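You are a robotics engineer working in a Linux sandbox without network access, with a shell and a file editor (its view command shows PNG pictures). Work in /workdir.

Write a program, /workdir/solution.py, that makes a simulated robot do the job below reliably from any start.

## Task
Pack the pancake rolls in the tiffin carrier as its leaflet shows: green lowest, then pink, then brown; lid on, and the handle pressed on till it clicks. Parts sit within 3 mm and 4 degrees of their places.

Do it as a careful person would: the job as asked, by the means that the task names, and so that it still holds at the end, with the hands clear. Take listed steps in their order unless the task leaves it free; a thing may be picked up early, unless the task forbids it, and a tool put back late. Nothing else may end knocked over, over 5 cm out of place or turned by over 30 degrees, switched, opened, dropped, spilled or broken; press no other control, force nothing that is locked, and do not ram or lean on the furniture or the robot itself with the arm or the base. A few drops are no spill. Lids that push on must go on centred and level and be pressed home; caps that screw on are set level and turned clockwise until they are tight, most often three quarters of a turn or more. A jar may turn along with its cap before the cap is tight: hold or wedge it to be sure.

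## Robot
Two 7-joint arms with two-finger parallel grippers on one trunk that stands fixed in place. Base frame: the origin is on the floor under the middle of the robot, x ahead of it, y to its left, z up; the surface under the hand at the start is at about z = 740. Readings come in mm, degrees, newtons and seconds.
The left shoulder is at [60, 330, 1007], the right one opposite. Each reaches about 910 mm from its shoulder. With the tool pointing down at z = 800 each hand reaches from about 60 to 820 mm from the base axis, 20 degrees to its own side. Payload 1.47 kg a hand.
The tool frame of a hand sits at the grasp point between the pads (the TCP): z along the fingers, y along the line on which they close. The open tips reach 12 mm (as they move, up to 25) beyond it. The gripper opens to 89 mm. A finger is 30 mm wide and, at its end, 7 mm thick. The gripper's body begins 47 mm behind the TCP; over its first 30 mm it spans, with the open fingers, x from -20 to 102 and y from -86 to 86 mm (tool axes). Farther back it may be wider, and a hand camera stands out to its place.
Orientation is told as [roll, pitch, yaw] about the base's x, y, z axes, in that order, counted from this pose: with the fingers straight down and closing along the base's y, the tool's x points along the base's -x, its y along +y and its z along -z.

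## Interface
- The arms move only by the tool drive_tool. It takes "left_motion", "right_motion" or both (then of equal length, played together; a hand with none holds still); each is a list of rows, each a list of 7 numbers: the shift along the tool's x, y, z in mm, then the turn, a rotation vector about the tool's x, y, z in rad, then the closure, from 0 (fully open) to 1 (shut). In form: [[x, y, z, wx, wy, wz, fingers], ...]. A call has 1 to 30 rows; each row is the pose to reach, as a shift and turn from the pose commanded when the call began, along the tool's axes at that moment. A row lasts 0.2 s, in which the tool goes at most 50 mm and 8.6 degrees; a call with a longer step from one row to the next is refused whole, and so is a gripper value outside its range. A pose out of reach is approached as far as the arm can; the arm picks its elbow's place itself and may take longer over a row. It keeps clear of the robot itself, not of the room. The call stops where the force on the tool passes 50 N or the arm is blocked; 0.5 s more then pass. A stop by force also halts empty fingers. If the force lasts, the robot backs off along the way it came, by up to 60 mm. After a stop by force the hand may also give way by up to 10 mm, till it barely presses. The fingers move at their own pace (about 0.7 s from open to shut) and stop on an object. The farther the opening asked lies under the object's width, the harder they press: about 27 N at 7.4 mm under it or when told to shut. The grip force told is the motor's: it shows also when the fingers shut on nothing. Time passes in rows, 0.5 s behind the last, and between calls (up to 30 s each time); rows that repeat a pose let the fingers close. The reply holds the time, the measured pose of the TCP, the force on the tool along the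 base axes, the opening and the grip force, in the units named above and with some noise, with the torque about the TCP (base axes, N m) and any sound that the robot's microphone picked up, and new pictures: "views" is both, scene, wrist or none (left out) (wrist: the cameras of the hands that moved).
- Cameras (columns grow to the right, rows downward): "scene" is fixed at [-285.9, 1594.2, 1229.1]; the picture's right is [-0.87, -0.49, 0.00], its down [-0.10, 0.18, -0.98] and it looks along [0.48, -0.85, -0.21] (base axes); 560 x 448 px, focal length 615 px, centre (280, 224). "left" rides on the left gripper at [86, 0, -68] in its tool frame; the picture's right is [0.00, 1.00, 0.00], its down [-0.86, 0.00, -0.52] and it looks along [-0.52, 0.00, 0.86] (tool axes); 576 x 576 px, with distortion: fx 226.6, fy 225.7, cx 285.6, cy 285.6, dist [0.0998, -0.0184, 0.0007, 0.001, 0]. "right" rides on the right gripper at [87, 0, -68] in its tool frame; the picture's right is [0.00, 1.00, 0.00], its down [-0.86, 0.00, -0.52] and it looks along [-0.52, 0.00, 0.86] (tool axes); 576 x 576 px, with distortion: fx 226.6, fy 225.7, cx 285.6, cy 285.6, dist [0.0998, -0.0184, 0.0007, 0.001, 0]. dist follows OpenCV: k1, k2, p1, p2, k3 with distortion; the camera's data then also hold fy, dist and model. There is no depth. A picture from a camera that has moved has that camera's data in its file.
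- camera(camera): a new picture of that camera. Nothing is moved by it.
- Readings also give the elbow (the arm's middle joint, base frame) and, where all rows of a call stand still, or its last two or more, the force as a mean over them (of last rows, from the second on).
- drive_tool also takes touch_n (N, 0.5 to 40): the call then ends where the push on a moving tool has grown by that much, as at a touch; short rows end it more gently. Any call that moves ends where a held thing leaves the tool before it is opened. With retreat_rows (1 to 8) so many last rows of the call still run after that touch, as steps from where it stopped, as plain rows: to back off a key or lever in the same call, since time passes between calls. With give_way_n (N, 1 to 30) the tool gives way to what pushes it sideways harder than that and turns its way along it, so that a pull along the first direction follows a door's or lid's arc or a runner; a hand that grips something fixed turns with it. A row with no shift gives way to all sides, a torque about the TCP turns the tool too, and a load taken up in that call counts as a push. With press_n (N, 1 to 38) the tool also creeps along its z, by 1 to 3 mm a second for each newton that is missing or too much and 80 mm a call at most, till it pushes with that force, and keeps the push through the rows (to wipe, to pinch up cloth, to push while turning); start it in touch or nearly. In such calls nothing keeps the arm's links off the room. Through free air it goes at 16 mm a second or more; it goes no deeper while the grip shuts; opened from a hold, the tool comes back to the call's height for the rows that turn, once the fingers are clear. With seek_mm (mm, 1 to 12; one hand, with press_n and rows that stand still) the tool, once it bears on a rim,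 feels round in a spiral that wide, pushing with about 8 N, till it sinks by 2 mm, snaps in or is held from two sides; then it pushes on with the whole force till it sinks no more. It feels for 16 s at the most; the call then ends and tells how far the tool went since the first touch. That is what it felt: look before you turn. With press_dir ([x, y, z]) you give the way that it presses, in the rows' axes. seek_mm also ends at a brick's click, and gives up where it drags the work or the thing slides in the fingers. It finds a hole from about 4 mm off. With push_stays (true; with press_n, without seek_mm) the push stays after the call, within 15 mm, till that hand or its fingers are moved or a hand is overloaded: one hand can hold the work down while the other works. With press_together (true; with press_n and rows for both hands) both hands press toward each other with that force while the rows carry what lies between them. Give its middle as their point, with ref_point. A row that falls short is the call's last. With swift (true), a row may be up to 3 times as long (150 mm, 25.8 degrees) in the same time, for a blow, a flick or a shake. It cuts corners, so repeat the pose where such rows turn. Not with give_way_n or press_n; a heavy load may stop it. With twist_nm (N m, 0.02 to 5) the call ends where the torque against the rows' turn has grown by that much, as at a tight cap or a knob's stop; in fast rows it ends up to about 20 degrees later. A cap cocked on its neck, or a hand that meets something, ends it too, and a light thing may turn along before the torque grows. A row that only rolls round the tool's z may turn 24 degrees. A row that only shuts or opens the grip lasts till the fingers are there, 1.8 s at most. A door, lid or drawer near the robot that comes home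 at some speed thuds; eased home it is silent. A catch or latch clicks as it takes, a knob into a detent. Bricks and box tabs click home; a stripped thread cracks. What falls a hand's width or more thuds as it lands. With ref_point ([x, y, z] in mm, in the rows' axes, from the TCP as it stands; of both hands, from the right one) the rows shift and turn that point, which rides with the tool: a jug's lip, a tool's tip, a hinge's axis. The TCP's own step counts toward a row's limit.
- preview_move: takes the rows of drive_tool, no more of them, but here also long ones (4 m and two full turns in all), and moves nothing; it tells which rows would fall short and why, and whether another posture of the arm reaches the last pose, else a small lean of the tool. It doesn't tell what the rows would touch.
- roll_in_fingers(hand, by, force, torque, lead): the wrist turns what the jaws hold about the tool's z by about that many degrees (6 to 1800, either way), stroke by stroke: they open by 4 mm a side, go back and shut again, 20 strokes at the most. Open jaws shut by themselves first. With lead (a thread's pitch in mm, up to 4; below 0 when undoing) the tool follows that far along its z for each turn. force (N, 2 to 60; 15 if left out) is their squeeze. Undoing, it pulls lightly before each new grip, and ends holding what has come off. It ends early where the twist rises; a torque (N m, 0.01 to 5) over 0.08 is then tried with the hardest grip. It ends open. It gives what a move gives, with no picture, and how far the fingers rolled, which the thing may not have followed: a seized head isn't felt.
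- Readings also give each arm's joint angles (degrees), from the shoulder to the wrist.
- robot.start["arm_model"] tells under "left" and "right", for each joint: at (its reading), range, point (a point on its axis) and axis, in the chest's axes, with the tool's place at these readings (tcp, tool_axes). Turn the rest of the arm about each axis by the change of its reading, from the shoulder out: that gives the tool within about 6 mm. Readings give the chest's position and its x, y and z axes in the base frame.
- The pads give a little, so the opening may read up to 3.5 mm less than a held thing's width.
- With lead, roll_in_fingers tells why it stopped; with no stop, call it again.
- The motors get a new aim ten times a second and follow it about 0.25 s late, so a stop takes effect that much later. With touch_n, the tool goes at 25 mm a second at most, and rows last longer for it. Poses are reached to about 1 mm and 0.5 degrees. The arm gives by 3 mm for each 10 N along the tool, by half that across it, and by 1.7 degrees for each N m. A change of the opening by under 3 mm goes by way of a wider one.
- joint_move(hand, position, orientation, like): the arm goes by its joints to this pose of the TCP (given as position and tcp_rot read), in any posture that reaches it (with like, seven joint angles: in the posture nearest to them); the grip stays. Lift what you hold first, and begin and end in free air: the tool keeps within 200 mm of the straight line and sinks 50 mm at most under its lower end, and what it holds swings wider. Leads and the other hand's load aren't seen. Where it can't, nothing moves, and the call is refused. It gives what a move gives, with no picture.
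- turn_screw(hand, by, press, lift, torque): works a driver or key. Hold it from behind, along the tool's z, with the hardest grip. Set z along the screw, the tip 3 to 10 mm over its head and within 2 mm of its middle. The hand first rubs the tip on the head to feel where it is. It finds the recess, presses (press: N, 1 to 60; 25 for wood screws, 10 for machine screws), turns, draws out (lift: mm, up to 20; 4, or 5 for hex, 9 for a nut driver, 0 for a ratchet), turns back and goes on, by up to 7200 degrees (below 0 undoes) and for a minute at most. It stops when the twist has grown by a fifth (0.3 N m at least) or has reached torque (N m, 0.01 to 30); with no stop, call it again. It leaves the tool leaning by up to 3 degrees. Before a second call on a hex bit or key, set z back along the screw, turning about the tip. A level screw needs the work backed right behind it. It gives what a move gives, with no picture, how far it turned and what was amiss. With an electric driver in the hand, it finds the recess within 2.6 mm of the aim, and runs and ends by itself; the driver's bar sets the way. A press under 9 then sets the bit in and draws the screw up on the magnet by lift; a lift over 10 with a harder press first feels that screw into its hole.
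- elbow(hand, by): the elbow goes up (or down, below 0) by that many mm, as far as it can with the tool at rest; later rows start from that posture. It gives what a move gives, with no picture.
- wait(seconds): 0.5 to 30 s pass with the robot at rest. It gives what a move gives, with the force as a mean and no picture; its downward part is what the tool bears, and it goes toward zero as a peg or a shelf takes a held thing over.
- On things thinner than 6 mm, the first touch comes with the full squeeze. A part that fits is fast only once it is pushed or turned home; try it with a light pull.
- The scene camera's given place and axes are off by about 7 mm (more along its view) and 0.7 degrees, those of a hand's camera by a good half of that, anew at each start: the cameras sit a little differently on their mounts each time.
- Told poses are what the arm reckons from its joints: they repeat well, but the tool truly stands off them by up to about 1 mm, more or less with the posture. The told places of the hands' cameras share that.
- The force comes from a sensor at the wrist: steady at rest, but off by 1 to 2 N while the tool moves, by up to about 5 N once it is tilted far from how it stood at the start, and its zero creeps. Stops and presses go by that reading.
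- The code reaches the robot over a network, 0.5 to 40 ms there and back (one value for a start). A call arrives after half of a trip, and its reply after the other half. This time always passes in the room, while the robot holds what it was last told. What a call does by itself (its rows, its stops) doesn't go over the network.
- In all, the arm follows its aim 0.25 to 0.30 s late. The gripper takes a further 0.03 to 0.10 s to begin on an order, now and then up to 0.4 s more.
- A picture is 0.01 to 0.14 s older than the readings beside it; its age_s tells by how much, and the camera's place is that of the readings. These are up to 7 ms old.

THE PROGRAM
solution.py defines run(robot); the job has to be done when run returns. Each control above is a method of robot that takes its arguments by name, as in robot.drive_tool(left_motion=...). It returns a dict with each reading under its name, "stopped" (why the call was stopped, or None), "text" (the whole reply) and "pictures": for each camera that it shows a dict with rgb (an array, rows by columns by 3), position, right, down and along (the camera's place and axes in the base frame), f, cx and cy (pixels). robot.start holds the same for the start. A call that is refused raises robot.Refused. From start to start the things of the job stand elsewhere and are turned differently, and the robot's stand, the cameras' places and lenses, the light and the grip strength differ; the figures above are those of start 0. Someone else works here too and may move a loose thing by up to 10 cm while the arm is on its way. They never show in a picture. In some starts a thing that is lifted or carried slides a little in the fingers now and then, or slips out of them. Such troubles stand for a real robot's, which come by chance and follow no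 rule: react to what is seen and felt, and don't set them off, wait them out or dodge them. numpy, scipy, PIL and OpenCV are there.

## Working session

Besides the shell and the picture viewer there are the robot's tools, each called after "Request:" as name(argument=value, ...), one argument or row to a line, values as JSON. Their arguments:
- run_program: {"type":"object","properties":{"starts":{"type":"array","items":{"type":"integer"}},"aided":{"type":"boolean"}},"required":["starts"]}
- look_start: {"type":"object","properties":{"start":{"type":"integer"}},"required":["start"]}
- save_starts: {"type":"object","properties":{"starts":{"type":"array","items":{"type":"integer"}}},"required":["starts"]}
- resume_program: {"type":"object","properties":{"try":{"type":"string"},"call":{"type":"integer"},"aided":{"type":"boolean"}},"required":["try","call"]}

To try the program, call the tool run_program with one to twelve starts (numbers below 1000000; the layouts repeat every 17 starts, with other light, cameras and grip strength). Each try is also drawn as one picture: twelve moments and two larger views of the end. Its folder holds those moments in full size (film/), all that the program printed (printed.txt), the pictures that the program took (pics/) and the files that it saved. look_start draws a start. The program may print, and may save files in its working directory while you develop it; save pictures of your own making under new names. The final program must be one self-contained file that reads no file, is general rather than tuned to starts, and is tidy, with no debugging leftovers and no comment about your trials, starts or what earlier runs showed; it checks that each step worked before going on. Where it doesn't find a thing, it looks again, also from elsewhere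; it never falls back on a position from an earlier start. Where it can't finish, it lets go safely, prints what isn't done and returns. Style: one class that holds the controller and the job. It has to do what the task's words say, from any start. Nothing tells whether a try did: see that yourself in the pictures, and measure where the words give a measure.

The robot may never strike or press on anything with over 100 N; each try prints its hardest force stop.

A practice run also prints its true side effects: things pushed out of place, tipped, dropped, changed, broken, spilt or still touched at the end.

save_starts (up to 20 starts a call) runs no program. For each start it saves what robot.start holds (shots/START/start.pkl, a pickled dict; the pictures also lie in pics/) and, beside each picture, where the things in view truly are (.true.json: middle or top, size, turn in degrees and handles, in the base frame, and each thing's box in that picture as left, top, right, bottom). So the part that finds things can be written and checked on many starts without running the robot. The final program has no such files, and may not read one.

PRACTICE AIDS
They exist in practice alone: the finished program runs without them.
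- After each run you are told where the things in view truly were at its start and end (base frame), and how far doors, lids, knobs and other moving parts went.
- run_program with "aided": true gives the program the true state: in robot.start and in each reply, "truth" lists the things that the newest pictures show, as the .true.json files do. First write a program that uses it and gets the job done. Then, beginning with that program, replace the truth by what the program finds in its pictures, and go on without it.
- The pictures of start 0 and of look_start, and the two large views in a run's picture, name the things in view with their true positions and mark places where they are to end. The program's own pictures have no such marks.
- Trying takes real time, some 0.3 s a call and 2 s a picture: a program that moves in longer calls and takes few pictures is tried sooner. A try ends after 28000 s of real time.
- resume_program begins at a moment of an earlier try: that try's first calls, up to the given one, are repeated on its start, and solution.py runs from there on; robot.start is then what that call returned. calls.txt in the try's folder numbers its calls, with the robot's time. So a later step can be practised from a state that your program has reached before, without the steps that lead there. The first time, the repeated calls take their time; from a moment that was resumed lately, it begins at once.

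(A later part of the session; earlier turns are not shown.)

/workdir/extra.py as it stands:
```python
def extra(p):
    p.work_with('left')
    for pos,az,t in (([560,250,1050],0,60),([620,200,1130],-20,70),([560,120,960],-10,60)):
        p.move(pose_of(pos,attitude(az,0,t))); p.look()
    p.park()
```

```bash
cd /workdir && wc -l src/*.py dev.py extra.py && cat src/10_head.py src/20_parts.py
```

```text
  198 src/10_head.py
  145 src/20_parts.py
  169 src/30_core.py
   76 src/40_look.py
  183 src/50_find.py
  112 src/60_watch.py
  211 src/70_handle.py
  111 src/80_job.py
   61 dev.py
    5 extra.py
 1271 total
"""Packs pancake rolls into a tiffin carrier with two arms and their hand cameras.

The leaflet's order is kept: tin, three green rolls, tin, three pink, tin, three brown, lid, handle.
Lengths are in mm, angles in degrees, and poses are 4 x 4 matrices in the base frame.
"""
import itertools
from functools import lru_cache
from types import SimpleNamespace

import cv2
import numpy as np
from numpy.linalg import inv, norm
from scipy.optimize import least_squares
from scipy.spatial.transform import Rotation

# The robot.
SIDE = {"left": 1, "right": -1}
SHOULDER = {hand: np.array([60.0, 330.0 * side, 1007.0]) for hand, side in SIDE.items()}
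FINGERS_DOWN = np.diag([-1.0, 1.0, -1.0])
FULL_OPENING = 89.0
CAMERA_IN_TOOL = np.array([86.0, 0.0, -68.0])
UPPER_ARM, FOREARM, WRIST_OFFSET, HAND_LENGTH = 298.0, 351.0, 76.0, 247.0
HOVER = 60.0
UP = np.array([0.0, 0.0, 1.0])

# The room, counted from the table's far right corner.
TABLE_Z = 740.0
WALL_GAP = 40.0
SHELF_DEPTH, SHELF_HEIGHT = 200.0, 465.0

# The parts. A part's x axis is its long one. Its origin is under its middle, but a roll's is in its middle.
TRAY_FLOOR = 4.0
BASE_HEIGHT = 5.0
POST_RADIUS = 80.8
POST_HEIGHT = 180.0
TIN_HEIGHT = 45.0
TIN_FLOOR = 4.0
LUG_HEIGHT = 41.0
BED_PITCH = 42.0
ROLL_MIDDLE = 12.0
LID_PLUG = 7.0
GRIP_HEIGHT = 58.5
SOCKET_DEPTH = 18.0
LEAFLET_LEAN = 24.0
LAYERS = ("green", "pink", "brown")

# How far a believed pose may be off, along and about a part's own axes.
RESTING = (8, 8, 1, 0.3, 0.3, 8)
LOOSE = (4, 4, 3, 3, 3, 4)

# The places of the table that are searched.
MAP_STEP = 2.5
MAP = np.stack(np.meshgrid(np.arange(180, 1150, MAP_STEP), np.arange(-750, 700, MAP_STEP), 0.0, indexing="ij"), -1)[:, :, 0]


def pose_of(position=(0, 0, 0), rotation=None, yaw=0.0):
    pose = np.eye(4)
    pose[:3, :3] = Rotation.from_euler("z", yaw, degrees=True).as_matrix() if rotation is None else rotation
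    pose[:3, 3] = position
    return pose


def nudge(vector):
    """The pose made of a shift and a rotation vector."""
    return pose_of(vector[:3], Rotation.from_rotvec(vector[3:], degrees=True).as_matrix())


def shifted(pose, offset):
    return pose_of(pose[:3, 3] + offset, pose[:3, :3])


def backed_off(tool, distance):
    return shifted(tool, -distance * tool[:3, 2])


def upright(pose):
    return pose_of(pose[:3, 3], yaw=yaw_of(pose))


def among(thing, things):
    return any(thing is other for other in things)


def apply(pose, points):
    return np.asarray(points, float) @ pose[:3, :3].T + pose[:3, 3]


def unit(vectors):
    return vectors / np.maximum(norm(vectors, axis=-1, keepdims=True), 1e-9)


def wrap(angle, period=360.0):
    return (angle + period / 2) % period - period / 2


def bearing(vector):
    return np.degrees(np.arctan2(vector[1], vector[0]))


def yaw_of(pose):
    return bearing(pose[:, 0])


def tilt_of(pose):
    return np.degrees(np.arccos(np.clip(pose[2, 2], -1, 1)))


def gap(first, second):
    """Distance and angle between two poses."""
    turn = Rotation.from_matrix(first[:3, :3].T @ second[:3, :3])
    return norm(first[:3, 3] - second[:3, 3]), np.degrees(turn.magnitude())


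def attitude(azimuth, lean=0.0, tilt=0.0):
    """Tool axes with the camera toward the azimuth, the hand leant to the left of it and tilted away from it."""
    return Rotation.from_euler("ZXY", [azimuth + 180, lean, tilt], degrees=True).as_matrix() @ FINGERS_DOWN


def ring(radius, z, count=72):
    angles = np.linspace(0, 2 * np.pi, count, endpoint=False)
    return np.c_[radius * np.cos(angles), radius * np.sin(angles), np.full(count, z)]


def block(*values):
    """All combinations of the values, one in each row."""
    return np.array(list(itertools.product(*values)), float)


def fingertip(opening):
    """How far the fingertips reach beyond the TCP."""
    return np.sqrt(55.0 ** 2 - (opening / 2 - 9) ** 2) - 29.8


@lru_cache(maxsize=None)
def hand_shape(opening):
    """Points on each convex piece of a hand, in the tool frame. A piece joins two sections (x, x, y, y, z)."""
    y, tip = opening / 2, fingertip(opening)
    finger = [((-13, 13, y, y + 6.5, tip), (-15.5, 15.5, y, y + 7, tip - 3), 5),
              ((-15.5, 15.5, y, y + 7, tip - 3), (-15.5, 15.5, y, y + 7, tip - 40), 7),
              ((-9, 9, y + 7, y + 13.5, tip - 11), (-9, 9, y + 7, y + 13.5, tip - 45), 7),
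              ((-15, 15, y + 3, y + 17.5, tip - 42), (-15, 15, 13, 28, -70), 9),
              ((-6, 6, y + 10, y + 18, tip - 49), (-6, 6, y + 20, y + 51, tip - 69), 9),
              ((-6, 6, y + 20, y + 51, tip - 69), (-6, 6, 40, 55, -80), 13)]
    body = [((-24, 28, -52, 52, -52), (-37, 37, -48, 48, -150), 14),
            ((-58, -35, -17, 17, -82), (-58, -35, -17, 17, -120), 14),
            ((72, 104, -14, 14, -66), (72, 108, -14, 14, -100), 14),
            ((70, 82, -6, 6, -88), (35, 45, -6, 6, -127), 14),
            ((-40, 40, -50, 50, -150), (-48, 48, -48, 48, -295), 18)]

    def surface(first, last, step):
        first, last = np.array(first, float), np.array(last, float)
        extent = np.maximum(first[[1, 3]] - first[[0, 2]], last[[1, 3]] - last[[0, 2]])
        grid = block(*(np.linspace(0, 1, int(size / step) + 2) for size in (*extent, abs(last - first).max())))
        u, v, w = grid[((grid == 0) | (grid == 1)).any(axis=1)].T
        x0, x1, y0, y1, z = (first + np.outer(w, last - first)).T
        return np.c_[x0 + u * (x1 - x0), y0 + v * (y1 - y0), z]

    fingers = [surface(*piece) * [1, side, 1] for piece in finger for side in (1, -1)]
    return SimpleNamespace(fingers=fingers, points=np.vstack(fingers + [surface(*piece) for piece in body]))


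def project(view, points):
    """Pixels of base-frame points. Those outside the lens's field land off the picture."""
    local = (np.asarray(points, float) - view.camera[:3, 3]) @ view.camera[:3, :3]
    flat = local[..., :2] / np.maximum(local[..., 2:], 1e-6)
    flat = flat / np.maximum(norm(flat, axis=-1, keepdims=True) / 2.0, 1.0)
    x, y = flat[..., 0], flat[..., 1]
    k1, k2, p1, p2, k3 = view.distortion
    r2 = x * x + y * y
    radial = 1 + r2 * (k1 + r2 * (k2 + r2 * k3))
    bent = np.stack([x * radial + 2 * p1 * x * y + p2 * (r2 + 2 * x * x),
                     y * radial + 2 * p2 * x * y + p1 * (r2 + 2 * y * y)], axis=-1)
    return bent * view.lens[[0, 1], [0, 1]] + view.lens[:2, 2]


def sight_lines(view, pixels):
    """Directions of pixels in the camera's own axes."""
    pixels = np.asarray(pixels, float).reshape(-1, 1, 2)
    flat = cv2.undistortPointsIter(pixels, view.lens, view.distortion, None, None, (3, 30, 1e-4)).reshape(-1, 2)
    return unit(np.c_[flat, np.ones(len(flat))])


def on_level(view, pixels, z):
    """The points at height z that the pixels show."""
    lines, eye = sight_lines(view, pixels) @ view.camera[:3, :3].T, view.camera[:3, 3]
    return eye + lines * (z - eye[2]) / np.minimum(lines[:, 2:], -0.02)


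def sample(image, pixels):
    """Image values at pixels, and zero outside of it."""
    grid = np.asarray(pixels, np.float32).reshape(len(pixels), -1, 2)
    return cv2.remap(image, grid, None, cv2.INTER_LINEAR).reshape(pixels.shape[:-1] + image.shape[2:])


def blur(image, sigma):
    return cv2.GaussianBlur(image, (0, 0), sigma)




def lathe(*profile):
    return np.vstack([ring(radius, z, 48) for radius, z in profile])


def roll_skin():
    section = ring(1, 0, 32)[:, :2]
    section = np.sign(section) * abs(section) ** 0.86 * [13.0, 12.3]
    profile = ((27.7, 1.0), (33.3, 0.9), (36.0, 0.7), (37.3, 0.4))
    return np.vstack([np.c_[np.full(32, end * x), section * scale] for x, scale in profile for end in (1, -1)])


def both(points, colour="", thickness=0.0):
    """An outline and its twin across the middle of the part."""
    return [(np.multiply(points, [side, side, 1]), colour, thickness) for side in (1, -1)]


def part(patch, solids, outlines, count=1, stance=(0, 0, 0, 0, 0, 0), openings=None):
    """The model of a kind of part.

    patch: colour, height and size (or diameter) of what shows best from above.
    solids: spans of |x|, |y| and z (or of radius and z) and the rounding of the blocks that it is made of.
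    outlines: points, colour and thickness of the convex pieces whose edges show in pictures.
    stance: its pose at rest, from the floor under the patch.
    openings: of the fingers, to go round it, to hold it, as they then read, and to let it go.
    """
    skin = np.vstack([points for points, _, _ in outlines])
    radius = max(norm([xs[1], ys[1] if ys else 0, zs[1]]) for xs, ys, zs, _ in solids)
    corners = np.vstack([block((-xs[1], xs[1]), (-(ys or xs)[1], (ys or xs)[1]), zs) for xs, ys, zs, _ in solids])
    return SimpleNamespace(patch=patch, solids=solids, outlines=outlines, count=count, stance=nudge(np.array(stance)),
                           openings=openings, skin=skin, radius=radius, corners=corners)


def tray(length, width, colour):
    x, y = length / 2, width / 2
    return part(patch=(colour, 8, (length, width)),
                solids=[((-x, x), (-y, y), (-20, TRAY_FLOOR), 0), ((x - 8, x), (-y, y), (0, 12), 2),
                        ((-x, x), (y - 8, y), (0, 12), 2)],
                outlines=[(block((-x, x), (-y, y), [11]), colour, 0)])


PARTS = {
    "red tray": tray(360, 350, "red"),
    "white tray": tray(320, 310, "grey"),
    "frame": part(
        patch=("grey", BASE_HEIGHT, (140,)),
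        solids=[((-70, 70), None, (0, BASE_HEIGHT), 0), ((79, 82.6), (-8, 8), (0, POST_HEIGHT), 0)],
        outlines=[(ring(70.5, BASE_HEIGHT), "grey", 0), *both(block((70, 82.5), (-8, 8), [4]), "grey"),
                  *both(np.vstack([block((79.5, 82.4), (-8, 8), (0, 172)), block((80, 82), (-3, 3), [POST_HEIGHT])]))]),
    "leaflet": part(
        patch=("grey", 5, (420, 40)), stance=(0, -20, 0, -LEAFLET_LEAN, 0, 0),
        solids=[((-210, 210), (-2, 12), (0, 297), 0)],
        outlines=[(block((-210, 210), [-2], [0]), "", 0), *both(block([210], [0], (0, 120)))]),
    "tin": part(
        count=3, patch=("leaf", TIN_FLOOR + 3, (126,)), openings=(24, 0, 6, 16),
        solids=[((-68, 68), None, (0, TIN_FLOOR), 0), ((68.4, 71.4), None, (0, TIN_HEIGHT), 1),
                ((70, 87.5), (10.5, 13), (40, 42), 0), ((84.5, 87.5), (-13, 13), (40, 42), 0),
                ((16.5, 25.5), (-51, 51), (1, 12), 4.4)],
        outlines=[(ring(70.1, 43.8), "dark", 1.2), (ring(70.1, 43.8), "light", -1.2), (ring(65.2, TIN_FLOOR), "leaf", 0),
                  *both(block((70.5, 87), (-13.2, 13.2), [41])), *both(block((70.8, 84.4), (-10.6, 10.6), [41]))]),
    "lid": part(
        patch=("black", 30, (25,)), openings=(45, 0, 25, 40),
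        solids=[((-73.5, 73.5), None, (4, 11), 3), ((-12, 12), None, (0, 36), 2)],
        outlines=[(ring(71.8, 11.5), "light", 0), (lathe((12, 21.5), (12, 35), (10.5, 36)), "dark", 0)]),
    "handle": part(
        patch=("brown", GRIP_HEIGHT, (90, 20)), openings=(42, 0, 20.5, 38),
        solids=[((-45, 45), (-10, 10), (48.5, 68.5), 9), ((74.7, 86.3), (-12.3, 12.3), (0, 22), 0),
                ((40, 62), (-3, 3), (54, 61.5), 3), ((65, 73), (-3, 3), (44, 52), 3), ((76, 84), (-3, 3), (20, 42), 3)],
        outlines=[(lathe((8.3, -44.7), (10.3, -42.6), (10.3, 42.6), (8.3, 44.7))[:, ::-1] + GRIP_HEIGHT * UP, "brown", 0),
                  *both([[57.5, 0, GRIP_HEIGHT], [81, 0, 37.4]], thickness=3.1),
                  *both(block((74.8, 86), (-12.2, 12.2), (0, 22)))]),
    **{colour: part(
        count=3, patch=(colour, 14, (75, 28)), stance=(0, 0, ROLL_MIDDLE, 0, 0, 0), openings=(36, 24.5, 25.3, 29.2),
        solids=[((-37.5, 37.5), (-13.5, 13.5), (-12, 12), 11)],
        outlines=[(roll_skin(), colour, 0)]) for colour in LAYERS},
}

# Spans of log(red / green), log(blue / green) and log(brightness), counted from the table's own.
COLOURS = {
    "table": ((-0.14, 0.09), (-0.16, 0.09), (-1.6, 1)),
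    "grey": ((0.11, 0.33), (0.0, 0.3), (-0.9, 2)),
    "black": ((-0.2, 0.35), (0.05, 0.5), (-5, -0.9)),
    "red": ((0.8, 2), (-0.3, 0.2), (-2.5, 1)),
    "leaf": ((-0.9, -0.03), (-0.9, -0.16), (-2.8, -0.2)),
    "green": ((-0.7, 0.1), (-2, -0.4), (-2, 1)),
    "pink": ((0.42, 1.2), (0.18, 0.6), (-1.6, 1)),
    "brown": ((0.33, 0.9), (-0.5, 0.14), (-2.6, 0.5)),
}


def distance_to(thing, points):
    """Signed distances from base-frame points to a part."""
    x, y, z = np.moveaxis((points - thing.pose[:3, 3]) @ thing.pose[:3, :3], -1, 0)
    nearest = np.inf
    for xs, ys, zs, rounding in PARTS[thing.kind].solids:
        spans = ((abs(x), xs), (abs(y), ys), (z, zs)) if ys else ((np.hypot(x, y), xs), (z, zs))
        beyond = np.array([np.maximum(low - value, value - high) + rounding for value, (low, high) in spans])
        nearest = np.minimum(nearest, norm(beyond.clip(0), axis=0) + beyond.max(axis=0).clip(None, 0) - rounding)
    return nearest


def silhouette(points, eye, spacing):
    """Points along the outline of a convex piece as an eye sees it, with tangents and outward normals."""
    ahead = unit(points.mean(axis=0) - eye)
    right = unit(np.cross(ahead, [0.6, 0.8, 0.01]))
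    flat = (points - eye) @ np.c_[right, np.cross(ahead, right)] / ((points - eye) @ ahead).clip(1)[:, None]
    corners = points[cv2.convexHull(flat.astype(np.float32), returnPoints=False)[:, 0]]
    sides = np.roll(corners, -1, axis=0) - corners
    ends = np.cumsum(norm(sides, axis=1))
    along = np.arange(spacing / 2, ends[-1], spacing)
    index = np.searchsorted(ends, along)
    tangents = unit(sides[index])
    outline = corners[index] + sides[index] - tangents * (ends[index] - along)[:, None]
    return outline, tangents, unit(np.cross(tangents, outline - eye))


@lru_cache(maxsize=None)
def grips(kind, cramped=False):
    """The ways to hold a part: the tool's pose in the part's frame, and how awkward that is."""
    def grip(point, azimuth, lean, tilt, depth, penalty=0.0):
        axes = attitude(azimuth, lean, tilt)
        return (pose_of(point + axes[:, 2] * (depth - fingertip(PARTS[kind].openings[2])), axes),
                ((tilt - 14) / 28) ** 2 + (lean / 22) ** 2 + penalty)

    def roll_grip(azimuth, lean, tilt, shallow=0, off_middle=0):
        """The fingertips stay just off the floor, and what they cover of the roll's axis is centred."""
        depth = min(3.0, (3.5 if shallow else 11.5 - abs(lean) * 0.36) - abs(tilt) * 0.22)
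        covered = np.clip(depth / np.tan(np.radians(abs(tilt) + 0.1)), -8, 15.5)
        ahead = (np.sign(tilt) * (15.5 - covered) / 2 + off_middle) * np.cos(np.radians(azimuth))
        return grip([ahead, 0, 0], azimuth, lean, tilt, depth, shallow + abs(off_middle) / 10)

    if kind == "tin":
        return [grip([0, 69.5 * side, TIN_HEIGHT - 24], azimuth, 0, tilt, 0)
                for side, azimuth, tilt in block((1, -1), (0, 180), (-12, -5, 3, 12, 20, 28, 35))]
    if kind == "lid":
        return [grip(27 * UP, azimuth, 0, tilt, 7 - tilt / 8)
                for azimuth, tilt in block(range(0, 360, 20), (5, 15, 25, 35, 45))]
    if kind == "handle":
        return [grip(GRIP_HEIGHT * UP, azimuth, lean, tilt, 12)
                for azimuth, lean, tilt in block((0, 180), range(-40, 41, 10), (-15, -5, 5, 15, 25, 35))]
    if cramped:
        return [roll_grip(*way) for way in block((0, 180), range(-21, 22, 7), range(-24, 49, 12), (0, 1), (-12, 0, 12))]
    leans, tilts = (-17, -14, -10, -6, 0, 6, 10, 14, 17), (-22, -10, 0, 10, 19, 25, 31, 37)
    return [roll_grip(*way) for way in block((0, 180), leans, tilts)]
```

```bash
cd /workdir && cat src/30_core.py src/40_look.py
```

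```text
class TiffinPacker:
    """The controller of both arms and the packing job.

    One hand works at a time while the other is parked. An attempt that goes wrong raises RuntimeError and is made anew.
    """

    def __init__(self, robot):
        self.robot = robot
        self.state = robot.start
        self.hand = "left"
        self.opening = {hand: FULL_OPENING for hand in SIDE}
        self.mount = {hand: np.eye(4) for hand in SIDE}
        self.table_colour = {}
        self.on_table = np.zeros(MAP.shape[:2], bool)
        self.corner = MAP[-1, 0] + TABLE_Z * UP
        self.things = [SimpleNamespace(kind=kind, pose=None) for kind in PARTS for _ in range(PARTS[kind].count)]
        self.frame = self.of_kind("frame")[0]
        self.stack = [self.frame]
        self.packed_rolls = []
        self.load = None
        self.in_hand = np.eye(4)
        self.sounds = []

    def of_kind(self, kind):
        return [thing for thing in self.things if thing.kind == kind]

    def others(self, *these):
        """The parts whose places are known, but for these."""
        return [thing for thing in self.things if thing.pose is not None and not among(thing, these)]

    # ---------------------------------------------------------------- moving

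    @property
    def tool(self):
        """The measured pose of the working hand."""
        turn = Rotation.from_euler("xyz", self.reading("tcp_rot"), degrees=True)
        return pose_of(self.reading("position"), turn.as_matrix() @ FINGERS_DOWN)

    def reading(self, name):
        return self.state[f"{self.hand}_{name}"]

    def drive(self, poses, **options):
        """Plays one row for each pose, and tells why the call stopped, if it did."""
        back, closure = inv(self.tool), 1 - self.opening[self.hand] / FULL_OPENING
        steps = [back @ pose for pose in poses]
        rows = [np.r_[step[:3, 3], Rotation.from_matrix(step[:3, :3]).as_rotvec(), closure].tolist() for step in steps]
        self.state = self.robot.drive_tool(**{f"{self.hand}_motion": rows}, **options)
        self.sounds += [line for line in self.state["text"].splitlines() if line.startswith("heard")]
        if self.load:
            self.load.pose = self.tool @ self.in_hand
        return self.state["stopped"]

    def coordinates(self, pose, hand=None):
        """Position and attitude angles, with the azimuth counted so that the wrist never crosses its end stop."""
        azimuth, lean, tilt = Rotation.from_matrix(pose[:3, :3] @ FINGERS_DOWN).as_euler("ZXY", degrees=True)
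        ahead = bearing(pose[:3, 3] - SHOULDER[hand or self.hand])
        return np.r_[pose[:3, 3], ahead + wrap(azimuth - 180 - ahead), lean, tilt]

    def between(self, waypoints, step):
        """Poses along straight legs, a row apart."""
        poses = []
        for start, end in zip(waypoints, waypoints[1:]):
            start, end = self.coordinates(start), self.coordinates(end)
            change = abs(end - start)
            count = int(max(norm(change[:3]) / step, (change[3] + norm(change[4:])) / 7.5)) + 1
            poses += [pose_of(at[:3], attitude(*at[3:])) for at in np.linspace(start, end, count + 1)[1:]]
        return poses

    def move(self, *waypoints, step=35.0, **options):
        """Goes straight through the waypoints, and tells why it stopped short, if it did."""
        poses = self.between([self.tool, *waypoints], step) + [waypoints[-1]]
        for first in range(0, len(poses), 30):
            stopped = self.drive(poses[first:first + 30], **options)
            if stopped:
                return stopped
        return None

    def set_opening(self, opening):
        """Moves the fingers alone, and gives the opening that they reach."""
        self.opening[self.hand] = opening
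        self.drive([self.tool] * 2)
        return self.reading("grip_width")

    @staticmethod
    def arm_at(tool, hand):
        """Where the elbow, the wrist and the back of the hand are, with the elbow up."""
        axis, shoulder = tool[:3, 2], SHOULDER[hand]
        back = tool[:3, 3] - HAND_LENGTH * axis
        wrist = back - WRIST_OFFSET * unit(back - shoulder - axis * ((back - shoulder) @ axis))
        span, out = norm(wrist - shoulder), unit(wrist - shoulder)
        bend = np.arccos(np.clip((UPPER_ARM ** 2 + span ** 2 - FOREARM ** 2) / (2 * UPPER_ARM * span), -1, 1))
        return shoulder + UPPER_ARM * (np.cos(bend) * out + np.sin(bend) * unit(UP - out * out[2])), wrist, back

    def strain(self, tool, hand):
        """How hard a pose is for an arm: zero when easy, and one at the limit."""
        elbow, wrist, back = self.arm_at(tool, hand)
        span = norm(wrist - SHOULDER[hand])
        twist = np.degrees(np.arccos(np.clip(unit(back - wrist) @ tool[:3, 0], -1, 1)))
        kink = np.degrees(np.arctan2(unit(back - wrist) @ (wrist - elbow), tool[:3, 2] @ (wrist - elbow)))
        return max(0.0, (span - 590) / 50, (330 - span) / 70, (twist - 100) / 50, (40 - kink) / 25)

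    def room_for(self, points, *ignored):
        """The least distance from points to the table, the walls, the shelf and the parts, up to 40 mm."""
        x, y, z = (points - self.corner).T
        shelf = np.hypot((-SHELF_DEPTH - x).clip(0), (SHELF_HEIGHT - z).clip(0))
        least = min(40.0, z.min(), WALL_GAP - x.max(), WALL_GAP + y.min(), shelf.min() - 10)
        for thing in self.others(*ignored):
            corners = apply(thing.pose, PARTS[thing.kind].corners)
            near = points[points[:, 2] < corners[:, 2].max() + abs(least)]
            near = near[((near > corners.min(axis=0) - abs(least)) & (near < corners.max(axis=0) + abs(least))).all(axis=1)]
            if len(near):
                least = min(least, distance_to(thing, near).min())
        return least

    def hand_points(self, tools, hand, opening, stride=1):
        """Points on the hand and under the forearm, at each of the poses."""
        points = []
        for tool in tools:
            elbow, wrist, _ = self.arm_at(tool, hand)
            forearm = np.linspace(wrist, elbow, 8)[:, None] + 55 * np.vstack([np.eye(3), -np.eye(3)])
            points += [apply(tool, hand_shape(round(opening)).points[::stride]), forearm.reshape(-1, 3)]
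        return np.vstack(points)

    def free_room(self, tools):
        """The room that the working hand and its load have at these poses; negative if one is out of reach."""
        strain = max(self.strain(tool, self.hand) for tool in tools)
        if strain > 1.2:
            return -100 * strain
        opening = max(self.opening[self.hand], self.reading("grip_width"))
        load = [apply(tool @ self.in_hand, PARTS[self.load.kind].skin[::2]) for tool in tools] if self.load else []
        return self.room_for(np.vstack([self.hand_points(tools, self.hand, opening, 3), *load]), self.load)

    def travel(self, goal):
        """Goes to a pose by the lowest arch that keeps clear of everything."""
        def raised(pose, height, pull):
            inward = unit((SHOULDER[self.hand] - pose[:3, 3]) * [1, 1, 0])
            return shifted(pose, max(height - pose[2, 3], 0) * UP + pull * inward)

        start, best, most = self.tool, None, -np.inf
        wanted = min(22.0, self.free_room([start]) - 2, self.free_room([goal]) - 2)
        lowest = min(start[2, 3], goal[2, 3])
        for pull, height in itertools.product((0, 50, 110), np.arange(lowest, max(lowest + 1, TABLE_Z + 340), 25)):
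            route = [raised(start, height, pull), raised(goal, height, pull), goal]
            room = self.free_room(self.between([start, *route], 20))
            if room > most + 1:
                best, most = route, room
            if room >= wanted:
                break
        if most < min(wanted, 1.0):
            raise RuntimeError("the hand has no clear way")
        stopped = self.move(*best)
        if stopped or gap(self.tool, goal)[0] > 8:
            raise RuntimeError(f"the hand did not get there ({stopped})")

    def park(self):
        self.travel(pose_of(SHOULDER[self.hand] + [280, 30 * SIDE[self.hand], 40], attitude(0)))

    def work_with(self, hand):
        if hand != self.hand:
            self.park()
            self.hand = hand

    def unwind(self):
        """Turns the hand by its joints so that its camera is in front and its wrist can turn either way."""
        self.state = self.robot.joint_move(hand=self.hand, position=list(self.reading("position")),
                                           orientation=[0, 0, 180], like=[22, -15, 0, 120, 0, 76, 22])
        self.park()
    # ---------------------------------------------------------------- looking

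    def look(self):
        """A picture from the working hand, with a mask of the pixels that the hand leaves free."""
        picture = self.robot.camera(camera=self.hand)["pictures"][self.hand]
        axes = np.array([picture["right"], picture["down"], picture["along"]], float).T
        told = pose_of(picture["position"], Rotation.from_matrix(axes).as_matrix())
        lens = np.array([[picture["f"], 0, picture["cx"]], [0, picture.get("fy", picture["f"]), picture["cy"]],
                         [0, 0, 1]])
        view = SimpleNamespace(hand=self.hand, rgb=np.asarray(picture["rgb"], np.float32), told=told, lens=lens,
                               distortion=np.array(picture.get("dist", np.zeros(5)), float), tool=self.tool,
                               opening=round(self.state[f"{self.hand}_grip_width"]))
        self.place_camera(view)
        return view

    def place_camera(self, view):
        view.camera = view.told @ self.mount[view.hand]
        hidden = np.zeros(view.rgb.shape[:2], np.uint8)
        for piece in hand_shape(view.opening).fingers:
            cv2.fillConvexPoly(hidden, cv2.convexHull(project(view, apply(view.tool, piece)).astype(np.int32)), 1)
        hidden[int(project(view, apply(view.tool, [28, 0, -48]))[1]):] = 1
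        view.free = 1 - cv2.dilate(hidden, np.ones((9, 9), np.uint8)).astype(np.float32)

    def calibrate(self):
        """Turns the hand about its camera to learn how that sits on its mount. Gives the pictures taken."""
        side, views = SIDE[self.hand], []
        for x, y, azimuth, lean, tilt in ((540, 220, -100, 0, 22), (580, 220, -30, 0, 3), (560, 200, 0, 0, 28),
                                          (585, 180, 0, 22, 22), (535, 180, 80, 0, 25), (530, 215, 10, -20, 20)):
            axes = attitude(azimuth * side, lean * side, tilt)
            self.move(pose_of([x, y * side, TABLE_Z + 345] - axes @ CAMERA_IN_TOOL, axes))
            views.append(self.look())
        lines, seen = self.track_corners(views[2], views)

        def misses(mount):
            cameras = np.array([view.told @ nudge(mount) for view in views])
            eyes, along = cameras[:, :3, 3], np.einsum("vij,vpj->vpi", cameras[:, :3, :3], lines)
            across = (np.eye(3) - along[..., None] * along[..., None, :]) * seen[..., None, None]
            points = np.linalg.solve(across.sum(0), np.einsum("vpij,vj->pi", across, eyes)[..., None])[..., 0]
            errors = (unit(points - eyes[:, None]) - along)[seen] * views[0].lens[0, 0]
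            return np.r_[errors.ravel(), mount / [40, 40, 40, 4, 4, 4]]

        mount = np.zeros(6)
        for scale in (1.0, 0.2):
            mount = least_squares(misses, mount, loss="cauchy", f_scale=scale).x
        self.mount[self.hand] = nudge(mount)
        for view in views:
            self.place_camera(view)
        return views

    @staticmethod
    def track_corners(first, views):
        """Sight lines of the first view's corners in all views, and where they were really found."""
        def texture(rgb):
            grey = np.log(blur(rgb.mean(axis=2), 0.8) + 15)
            return np.clip(128 + 220 * (grey - blur(grey, 5)), 0, 255).astype(np.uint8)

        def inner(free):
            return cv2.erode((free > 0.99).astype(np.uint8), np.ones((31, 31), np.uint8), borderValue=0)

        level, shape, template = TABLE_Z + 20, first.free.shape, texture(first.rgb)
        corners = cv2.goodFeaturesToTrack(template, 250, 0.02, 8, mask=inner(first.free), blockSize=7)
        if corners is None:
            raise RuntimeError("a hand camera shows nothing")
        ground = on_level(first, np.indices(shape)[::-1].transpose(1, 2, 0), level).reshape(*shape, 3)
        lines, seen = [], []
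        for view in views:
            pixels = project(view, ground)
            warped = texture(sample(view.rgb, pixels))
            there, found, _ = cv2.calcOpticalFlowPyrLK(template, warped, corners, None, winSize=(15, 15), maxLevel=2)
            back, _, _ = cv2.calcOpticalFlowPyrLK(warped, template, there, None, winSize=(15, 15), maxLevel=2)
            seen.append((found[:, 0] > 0) & (norm(back - corners, axis=2)[:, 0] < 0.3)
                        & (sample(inner(sample(view.free, pixels)), there[:, 0]) > 0))
            lines.append(sight_lines(view, project(view, on_level(first, there, level))))
        keep = np.sum(seen, axis=0) >= 4
        return np.array(lines)[:, keep], np.array(seen)[:, keep]
```

```bash
cd /workdir && cat src/50_find.py src/60_watch.py
```

```text
    # ---------------------------------------------------------------- finding parts

    @staticmethod
    def tints(rgb):
        logs = np.log(rgb + 6)
        return np.stack([logs[..., 0] - logs[..., 1], logs[..., 2] - logs[..., 1], np.log(rgb.mean(axis=-1) + 6)], -1)

    def learn_table_colour(self, views):
        tints = np.vstack([self.tints(blur(view.rgb, 1.5))[view.free > 0] for view in views])
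        greenish = (tints[:, 0] < -0.1) & (tints[:, 0] > -0.45) & (tints[:, 1] > -0.35)
        self.table_colour[self.hand] = np.median(tints[greenish], axis=0)

    def likeness(self, rgb, colour, hand):
        """From 0 to 1, how well pixels of a hand's camera match a named colour."""
        tints, (low, high) = self.tints(rgb) - self.table_colour[hand], np.array(COLOURS[colour], np.float32).T
        inside = np.minimum(tints - low, high - tints) / np.float32([0.1, 0.16, 0.4])
        return np.clip(0.5 + inside.min(axis=-1), 0, 1)

    @staticmethod
    def outline(thing, view, spacing=2.5):
        """Points, tangents, normals and colours of a part's edges in a view."""
        pieces = []
        for points, colour, thickness in PARTS[thing.kind].outlines:
            points, tangents, normals = silhouette(apply(thing.pose, points), view.camera[:3, 3], spacing)
            pieces.append((points + thickness * normals, tangents, normals, np.full(len(points), colour)))
        return [np.concatenate(column) for column in zip(*pieces)]

    def visible(self, points, view, thing):
        """Which points of a part show in a view, past the hand, the part itself and the other parts."""
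        shown = sample(view.free, project(view, points)) > 0.99
        way = view.camera[:3, 3] - points
        steps = np.minimum(np.r_[4:70:2.0, 70:260:3.0], norm(way, axis=1)[:, None])
        probes = points[:, None] + unit(way)[:, None] * steps[..., None]
        for other in [thing] * (thing.kind not in LAYERS) + self.others(thing):
            near = shown[:, None] & (norm(probes - other.pose[:3, 3], axis=2) < PARTS[other.kind].radius)
            if near.any():
                near[near] = distance_to(other, probes[near]) < (-0.7 if other is thing else 0.5)
                shown &= ~near.any(axis=1)
        return shown

    def share_visible(self, thing, view):
        return self.visible(self.outline(thing, view, 8)[0], view, thing).mean()

    def edge_profiles(self, view, points, tangents, normals, colours, reach):
        """Edge strength across an outline, in half pixels to either side, and the size of a pixel there."""
        centres = project(view, points)
        along = unit(project(view, points + 0.1 * tangents) - centres)
        outward = (project(view, points + 0.1 * normals) - centres) * 10
        outward -= along * (outward * along).sum(axis=1, keepdims=True)
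        steps = np.arange(-2 * reach - 5, 2 * reach + 6) / 2
        lines = centres[:, None] + unit(outward)[:, None] * steps[:, None]
        rgb = sum(sample(view.rgb, lines + along[:, None] * shift) for shift in (-2, -1, 0, 1, 2)) / 5
        rgb = (rgb[:, :-2] + rgb[:, 1:-1] + rgb[:, 2:]) / 3
        inner, outer = rgb[:, :-8], rgb[:, 8:]
        strength = norm(rgb[:, 5:-3] - rgb[:, 3:-5], axis=2) / (rgb.mean(axis=(1, 2))[:, None] + 25)
        for colour in set(colours) - {""}:
            rows = colours == colour
            if colour in COLOURS:
                fall = self.likeness(inner[rows], colour, view.hand) - self.likeness(outer[rows], colour, view.hand)
                strength[rows] *= np.clip(2 * fall, 0, 1)
            else:
                strength[rows] *= (inner[rows].sum(axis=2) < outer[rows].sum(axis=2)) == (colour == "dark")
        strength *= sample(view.free, lines[:, 5:-5]) > 0.5
        return strength, 1 / np.maximum(norm(outward, axis=1), 1e-3)

    def match_edges(self, thing, view, reach):
        """For each visible outline point: how it moves with the part, and its edge's distance and strength."""
        edges = self.outline(thing, view)
        shown = self.visible(edges[0], view, thing)
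        if not shown.any():
            return np.zeros((0, 6)), np.zeros(0), np.zeros(0)
        points, tangents, normals, colours = (column[shown] for column in edges)
        strength, pixel = self.edge_profiles(view, points, tangents, normals, colours, reach)
        before, here, after = strength[:, :-2], strength[:, 1:-1], strength[:, 2:]
        offsets = (np.arange(1 - 2 * reach, 2 * reach)
                   + ((after - before) / np.maximum(4 * here - 2 * (after + before), 1e-6)).clip(-1, 1)) / 2
        peaks = (here > before) * (here >= after) * here ** 2 / (here ** 2 + 0.07 ** 2)
        best = np.arange(len(points)), (peaks * np.exp(-(offsets / reach) ** 2)).argmax(axis=1)
        local, facing = apply(inv(thing.pose), points), normals @ thing.pose[:3, :3]
        return np.c_[facing, np.radians(np.cross(local, facing))] / pixel[:, None], offsets[best], peaks[best]

    def fit(self, thing, views, freedom=RESTING, searches=(12, 8, 5, 3, 2, 2)):
        """Moves a part's pose onto the edges that the views show. Gives the share of its outline that is found.

        The freedom is how far off the pose may be, along and about the part's own axes.
        """
        prior, change, stiffness = thing.pose, np.zeros(6), 4 / np.square(freedom)
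        fewest, found = 0.2 * len(self.outline(thing, views[0])[0]), 0.0
        for reach in searches:
            rows, misses, weights = map(np.concatenate, zip(*(self.match_edges(thing, view, reach) for view in views)))
            step = np.zeros(6)
            for scale in (reach, reach / 2, reach / 4, reach / 4):
                trust = weights / (1 + ((misses - rows @ step) / scale) ** 2) ** 2
                step = np.linalg.solve(rows.T * trust @ rows + np.diag(stiffness),
                                       rows.T @ (trust * misses) - stiffness * change)
            change += step
            thing.pose = prior @ nudge(change)
            found = weights @ (abs(misses - rows @ step) < 1.3) / max(len(rows), fewest)
        return found

    def confirm(self, thing, views, enough=0.45, **options):
        """Whether the views show a part about where it is believed to be. If so, its pose is refined."""
        believed = thing.pose
        if self.fit(thing, views, **options) < enough:
            thing.pose = believed
        return thing.pose is not believed

    def best_turn(self, thing, views):
        """Turns a round part so that its lugs or posts lie on the strongest edges."""
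        def score(pose):
            total = 0.0
            for view in views:
                edges = self.outline(SimpleNamespace(kind=thing.kind, pose=pose), view)
                outer = norm(apply(inv(pose), edges[0])[:, :2], axis=1) > 74
                strength = self.edge_profiles(view, *(column[outer] for column in edges), 2)[0].max(axis=1)
                total += np.sum(strength / (strength + 0.1))
            return total

        thing.pose = max((thing.pose @ pose_of(yaw=yaw) for yaw in range(-90, 90, 2)), key=score)

    def from_above(self, views, colour, level):
        """A map of how well each place at a height matches a colour; zero where no view shows it."""
        ground, total, seen = MAP + level * UP, 0, 0
        for view in views:
            pixels = project(view, ground)
            weight = sample(view.free, pixels) * (300 / norm(ground - view.camera[:3, 3], axis=2)) ** 4
            total = total + weight * sample(self.likeness(blur(view.rgb, 0.8), colour, view.hand), pixels)
            seen = seen + weight
        return (total / np.maximum(seen, 0.02)).astype(np.float32)

    def find_table(self, views):
        """Finds the table, and its far right corner, by which the walls and the shelf are placed."""
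        table = self.from_above(views, "table", TABLE_Z)
        rows, columns = (np.flatnonzero(table.sum(axis=axis) * MAP_STEP > 200) for axis in (1, 0))
        self.on_table[rows[0]:rows[-1], columns[0]:columns[-1]] = True
        self.corner = MAP[rows[-1], columns[0]] + TABLE_Z * UP

    def floor_under(self, place):
        trays = [thing for thing in self.others() if "tray" in thing.kind]
        return TABLE_Z + TRAY_FLOOR * any(distance_to(thing, np.r_[place[:2], TABLE_Z]) < 0 for thing in trays)

    def candidates(self, kind, views, floor=None):
        """Poses at which the views show a part's patch of colour, the likeliest first."""
        colour, height, size = PARTS[kind].patch
        match = self.from_above(views, colour, (floor or TABLE_Z + 2) + height) * self.on_table
        for thing in self.others():
            if colour == "grey" == PARTS[thing.kind].patch[0] and thing.kind != kind:
                match *= distance_to(thing, MAP + (TABLE_Z + 2) * UP) > 2
        half = int(norm(size) / 2 / MAP_STEP) + 8
        offsets = (np.indices((2 * half + 1,) * 2).transpose(1, 2, 0) - half) * MAP_STEP
        yaws = np.arange(-180, 0, min(10.0, 900 / size[0])) if len(size) == 2 else [0.0]
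        scores, poses = [], []
        for yaw in yaws:
            local = abs(offsets @ pose_of(yaw=yaw)[:2, :2]) if len(size) == 2 else norm(offsets, axis=2)[..., None]
            beyond = (local - np.array(size) / 2).max(axis=2)
            inside, around = beyond < 0, (beyond > 2) & (beyond < 12)
            scores.append(cv2.filter2D(match, -1, inside / inside.sum() - around / around.sum()))
        score, turn = np.max(scores, axis=0), np.argmax(scores, axis=0)
        score *= MAP[..., 0] < self.corner[0] - 80
        while score.max() > 0.15 and len(poses) < PARTS[kind].count + 6:
            at = np.unravel_index(score.argmax(), score.shape)
            place = MAP[at] + (floor or self.floor_under(MAP[at])) * UP
            poses.append(pose_of(place, yaw=yaws[turn[at]]) @ PARTS[kind].stance)
            score[norm(MAP - MAP[at], axis=2) < np.clip(0.6 * size[0], 30, 60)] = 0
        return poses

    def identify(self, thing, poses, views):
        """Takes the first of the poses that no twin has and that the part's outline bears out, if there is one."""
        twins = [other.pose[:3, 3] for other in self.others(thing) if other.kind == thing.kind]
        for pose in poses:
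            if any(norm(pose[:3, 3] - twin) < 0.5 * PARTS[thing.kind].radius for twin in twins):
                continue
            thing.pose = pose
            best = sorted(views, key=lambda view: -self.share_visible(thing, view) / gap(view.camera, pose)[0])[:3]
            if self.share_visible(thing, best[0]) < 0.25:
                continue
            if thing.kind in ("frame", "tin") and self.fit(thing, best) > 0.2:
                self.best_turn(thing, best)
            if self.confirm(thing, best, enough=0.5):
                return True
        thing.pose = None
        return False

    # ---------------------------------------------------------------- keeping track of parts

    def survey(self):
        """Calibrates both cameras and finds every part."""
        for self.hand in SIDE:
            self.unwind()
        views = []
        for hand in ("right", "left"):
            self.work_with(hand)
            views += self.calibrate()
            self.learn_table_colour([view for view in views if view.hand == hand])
        self.find_table(views)
        for kind in PARTS:
            poses = self.candidates(kind, views)
            for thing in self.of_kind(kind):
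                self.identify(thing, poses, views)

    def look_at(self, points, height=170.0, axes=None):
        """Takes a picture from the handiest pose that shows the points past the fingers and their load."""
        middle = points.mean(axis=0)
        now = self.coordinates(pose_of(middle, self.tool[:3, :3] if axes is None else axes))
        ahead = bearing(middle - SHOULDER[self.hand])
        turns = [now[3:], *block((now[3], ahead - 50, ahead, ahead + 50), [0], (0, 20, 35, 50))]
        offsets = block(range(-150, 151, 50), range(-150, 151, 50), height + np.array([0, 50, 100, 150]))
        options = sorted(itertools.product(turns, offsets), key=lambda option: (
            norm(option[0] - now[3:]) * (3 if self.load else 1) + norm(option[1][:2]) + option[1][2]))
        best, most = None, -1.0
        for turn, offset in options:
            axes = attitude(*turn)
            tool = pose_of(middle + offset - axes @ CAMERA_IN_TOOL, axes)
            x, y, z = (sight := apply(inv(tool), points) - CAMERA_IN_TOOL).T
            shown = (x < 0.2 * z) & (x > -0.95 * z) & (abs(y) < 0.9 * np.hypot(x, z))
            if self.load and shown.mean() > most + 0.08:
                probes = CAMERA_IN_TOOL + unit(sight)[:, None] * np.arange(30, 180, 3)[:, None]
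                shown &= distance_to(SimpleNamespace(kind=self.load.kind, pose=self.in_hand), probes).min(axis=1) > 3
            if shown.mean() > most + 0.08 and self.strain(tool, self.hand) < 0.8 and self.free_room([tool]) > 18:
                best, most = tool, shown.mean()
                if most > 0.92:
                    break
        if best is None:
            raise RuntimeError("the camera cannot be brought there")
        self.travel(best)
        return self.look()

    def search(self, thing, floor=None):
        """Looks for a part that is not where it was believed to be: near there first, then all over the table."""
        places = [] if thing.pose is None else [np.r_[thing.pose[:2, 3], TABLE_Z]]
        places += sorted(block((430, 680), (-330, -100, 130, 400), [TABLE_Z]),
                         key=lambda place: norm(place - (places or [self.tool[:3, 3]])[0]))
        thing.pose = None
        self.rise()
        for place in places:
            if not self.load and place[1] * SIDE[self.hand] < -150:
                self.work_with("left" if place[1] > 0 else "right")
            views = [self.look_at(place + ring(130, 0, 24), height=340)]
            if self.identify(thing, self.candidates(thing.kind, views, floor), views):
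                return views
        raise LookupError(f"the {thing.kind} is nowhere to be seen")

    def rise(self):
        """Lifts the hand straight up as far as it easily goes, at most till it is above the posts."""
        for height in range(260, 100, -20):
            goal = shifted(self.tool, max(TABLE_Z + height - self.tool[2, 3], 0) * UP)
            if self.strain(goal, self.hand) < 1 and self.free_room([goal]) > 10:
                self.move(goal)
                return

    def follow_carrier(self, views):
        """Refines the carrier's pose by its top part and its posts, and tells whether the views show it there."""
        top, before = self.stack[-1], self.stack[-1].pose
        if not self.confirm(top, views, freedom=(4, 4, 1, 0.3, 0.3, 3)):
            return False
        self.carry_along(before)
        if top is not self.frame:
            self.frame.pose = pose_of(np.r_[top.pose[:2, 3], self.frame.pose[2, 3]], yaw=yaw_of(self.frame.pose))
            self.fit(self.frame, views, (1.5, 1.5, 0.5, 0.1, 0.1, 2), (8, 5, 3, 2, 2))
        return True

    def carry_along(self, before):
        """Moves all that is packed as the top part has moved from an earlier pose."""
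        top = self.stack[-1]
        top.pose = upright(top.pose)
        for thing in self.stack[:-1] + self.packed_rolls:
            thing.pose = top.pose @ inv(upright(before)) @ thing.pose

    def locate_carrier(self, axes=None):
        """Looks at the carrier from where it shows well, and finds it anew if it has been moved."""
        top, before = self.stack[-1], self.stack[-1].pose
        height = PARTS[top.kind].skin[:, 2].max() if top is not self.frame else 0
        views = [self.look_at(apply(before, ring(85, height, 24)), axes=axes)]
        if self.follow_carrier(views):
            return views
        carrier = [(thing, inv(before) @ thing.pose) for thing in self.stack + self.packed_rolls]
        for thing, _ in carrier:
            thing.pose = before if thing is top else None
        try:
            self.search(top, None if top is self.frame else before[2, 3])
        finally:
            found = before if top.pose is None else top.pose
            for thing, relative in carrier:
                thing.pose = found @ relative
        raise RuntimeError("the carrier has been moved")

    def check_load(self, view):
        """Measures how the load sits in the fingers."""
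        load = self.load
        if not (abs(self.reading("grip_width") - PARTS[load.kind].openings[2]) < 3.5
                and self.confirm(load, [view], freedom=LOOSE, searches=(24, 16, 10, 6, 4, 3, 2))):
            self.load = None
            raise RuntimeError(f"the {load.kind} is not in the hand")
        self.in_hand = inv(view.tool) @ load.pose
```

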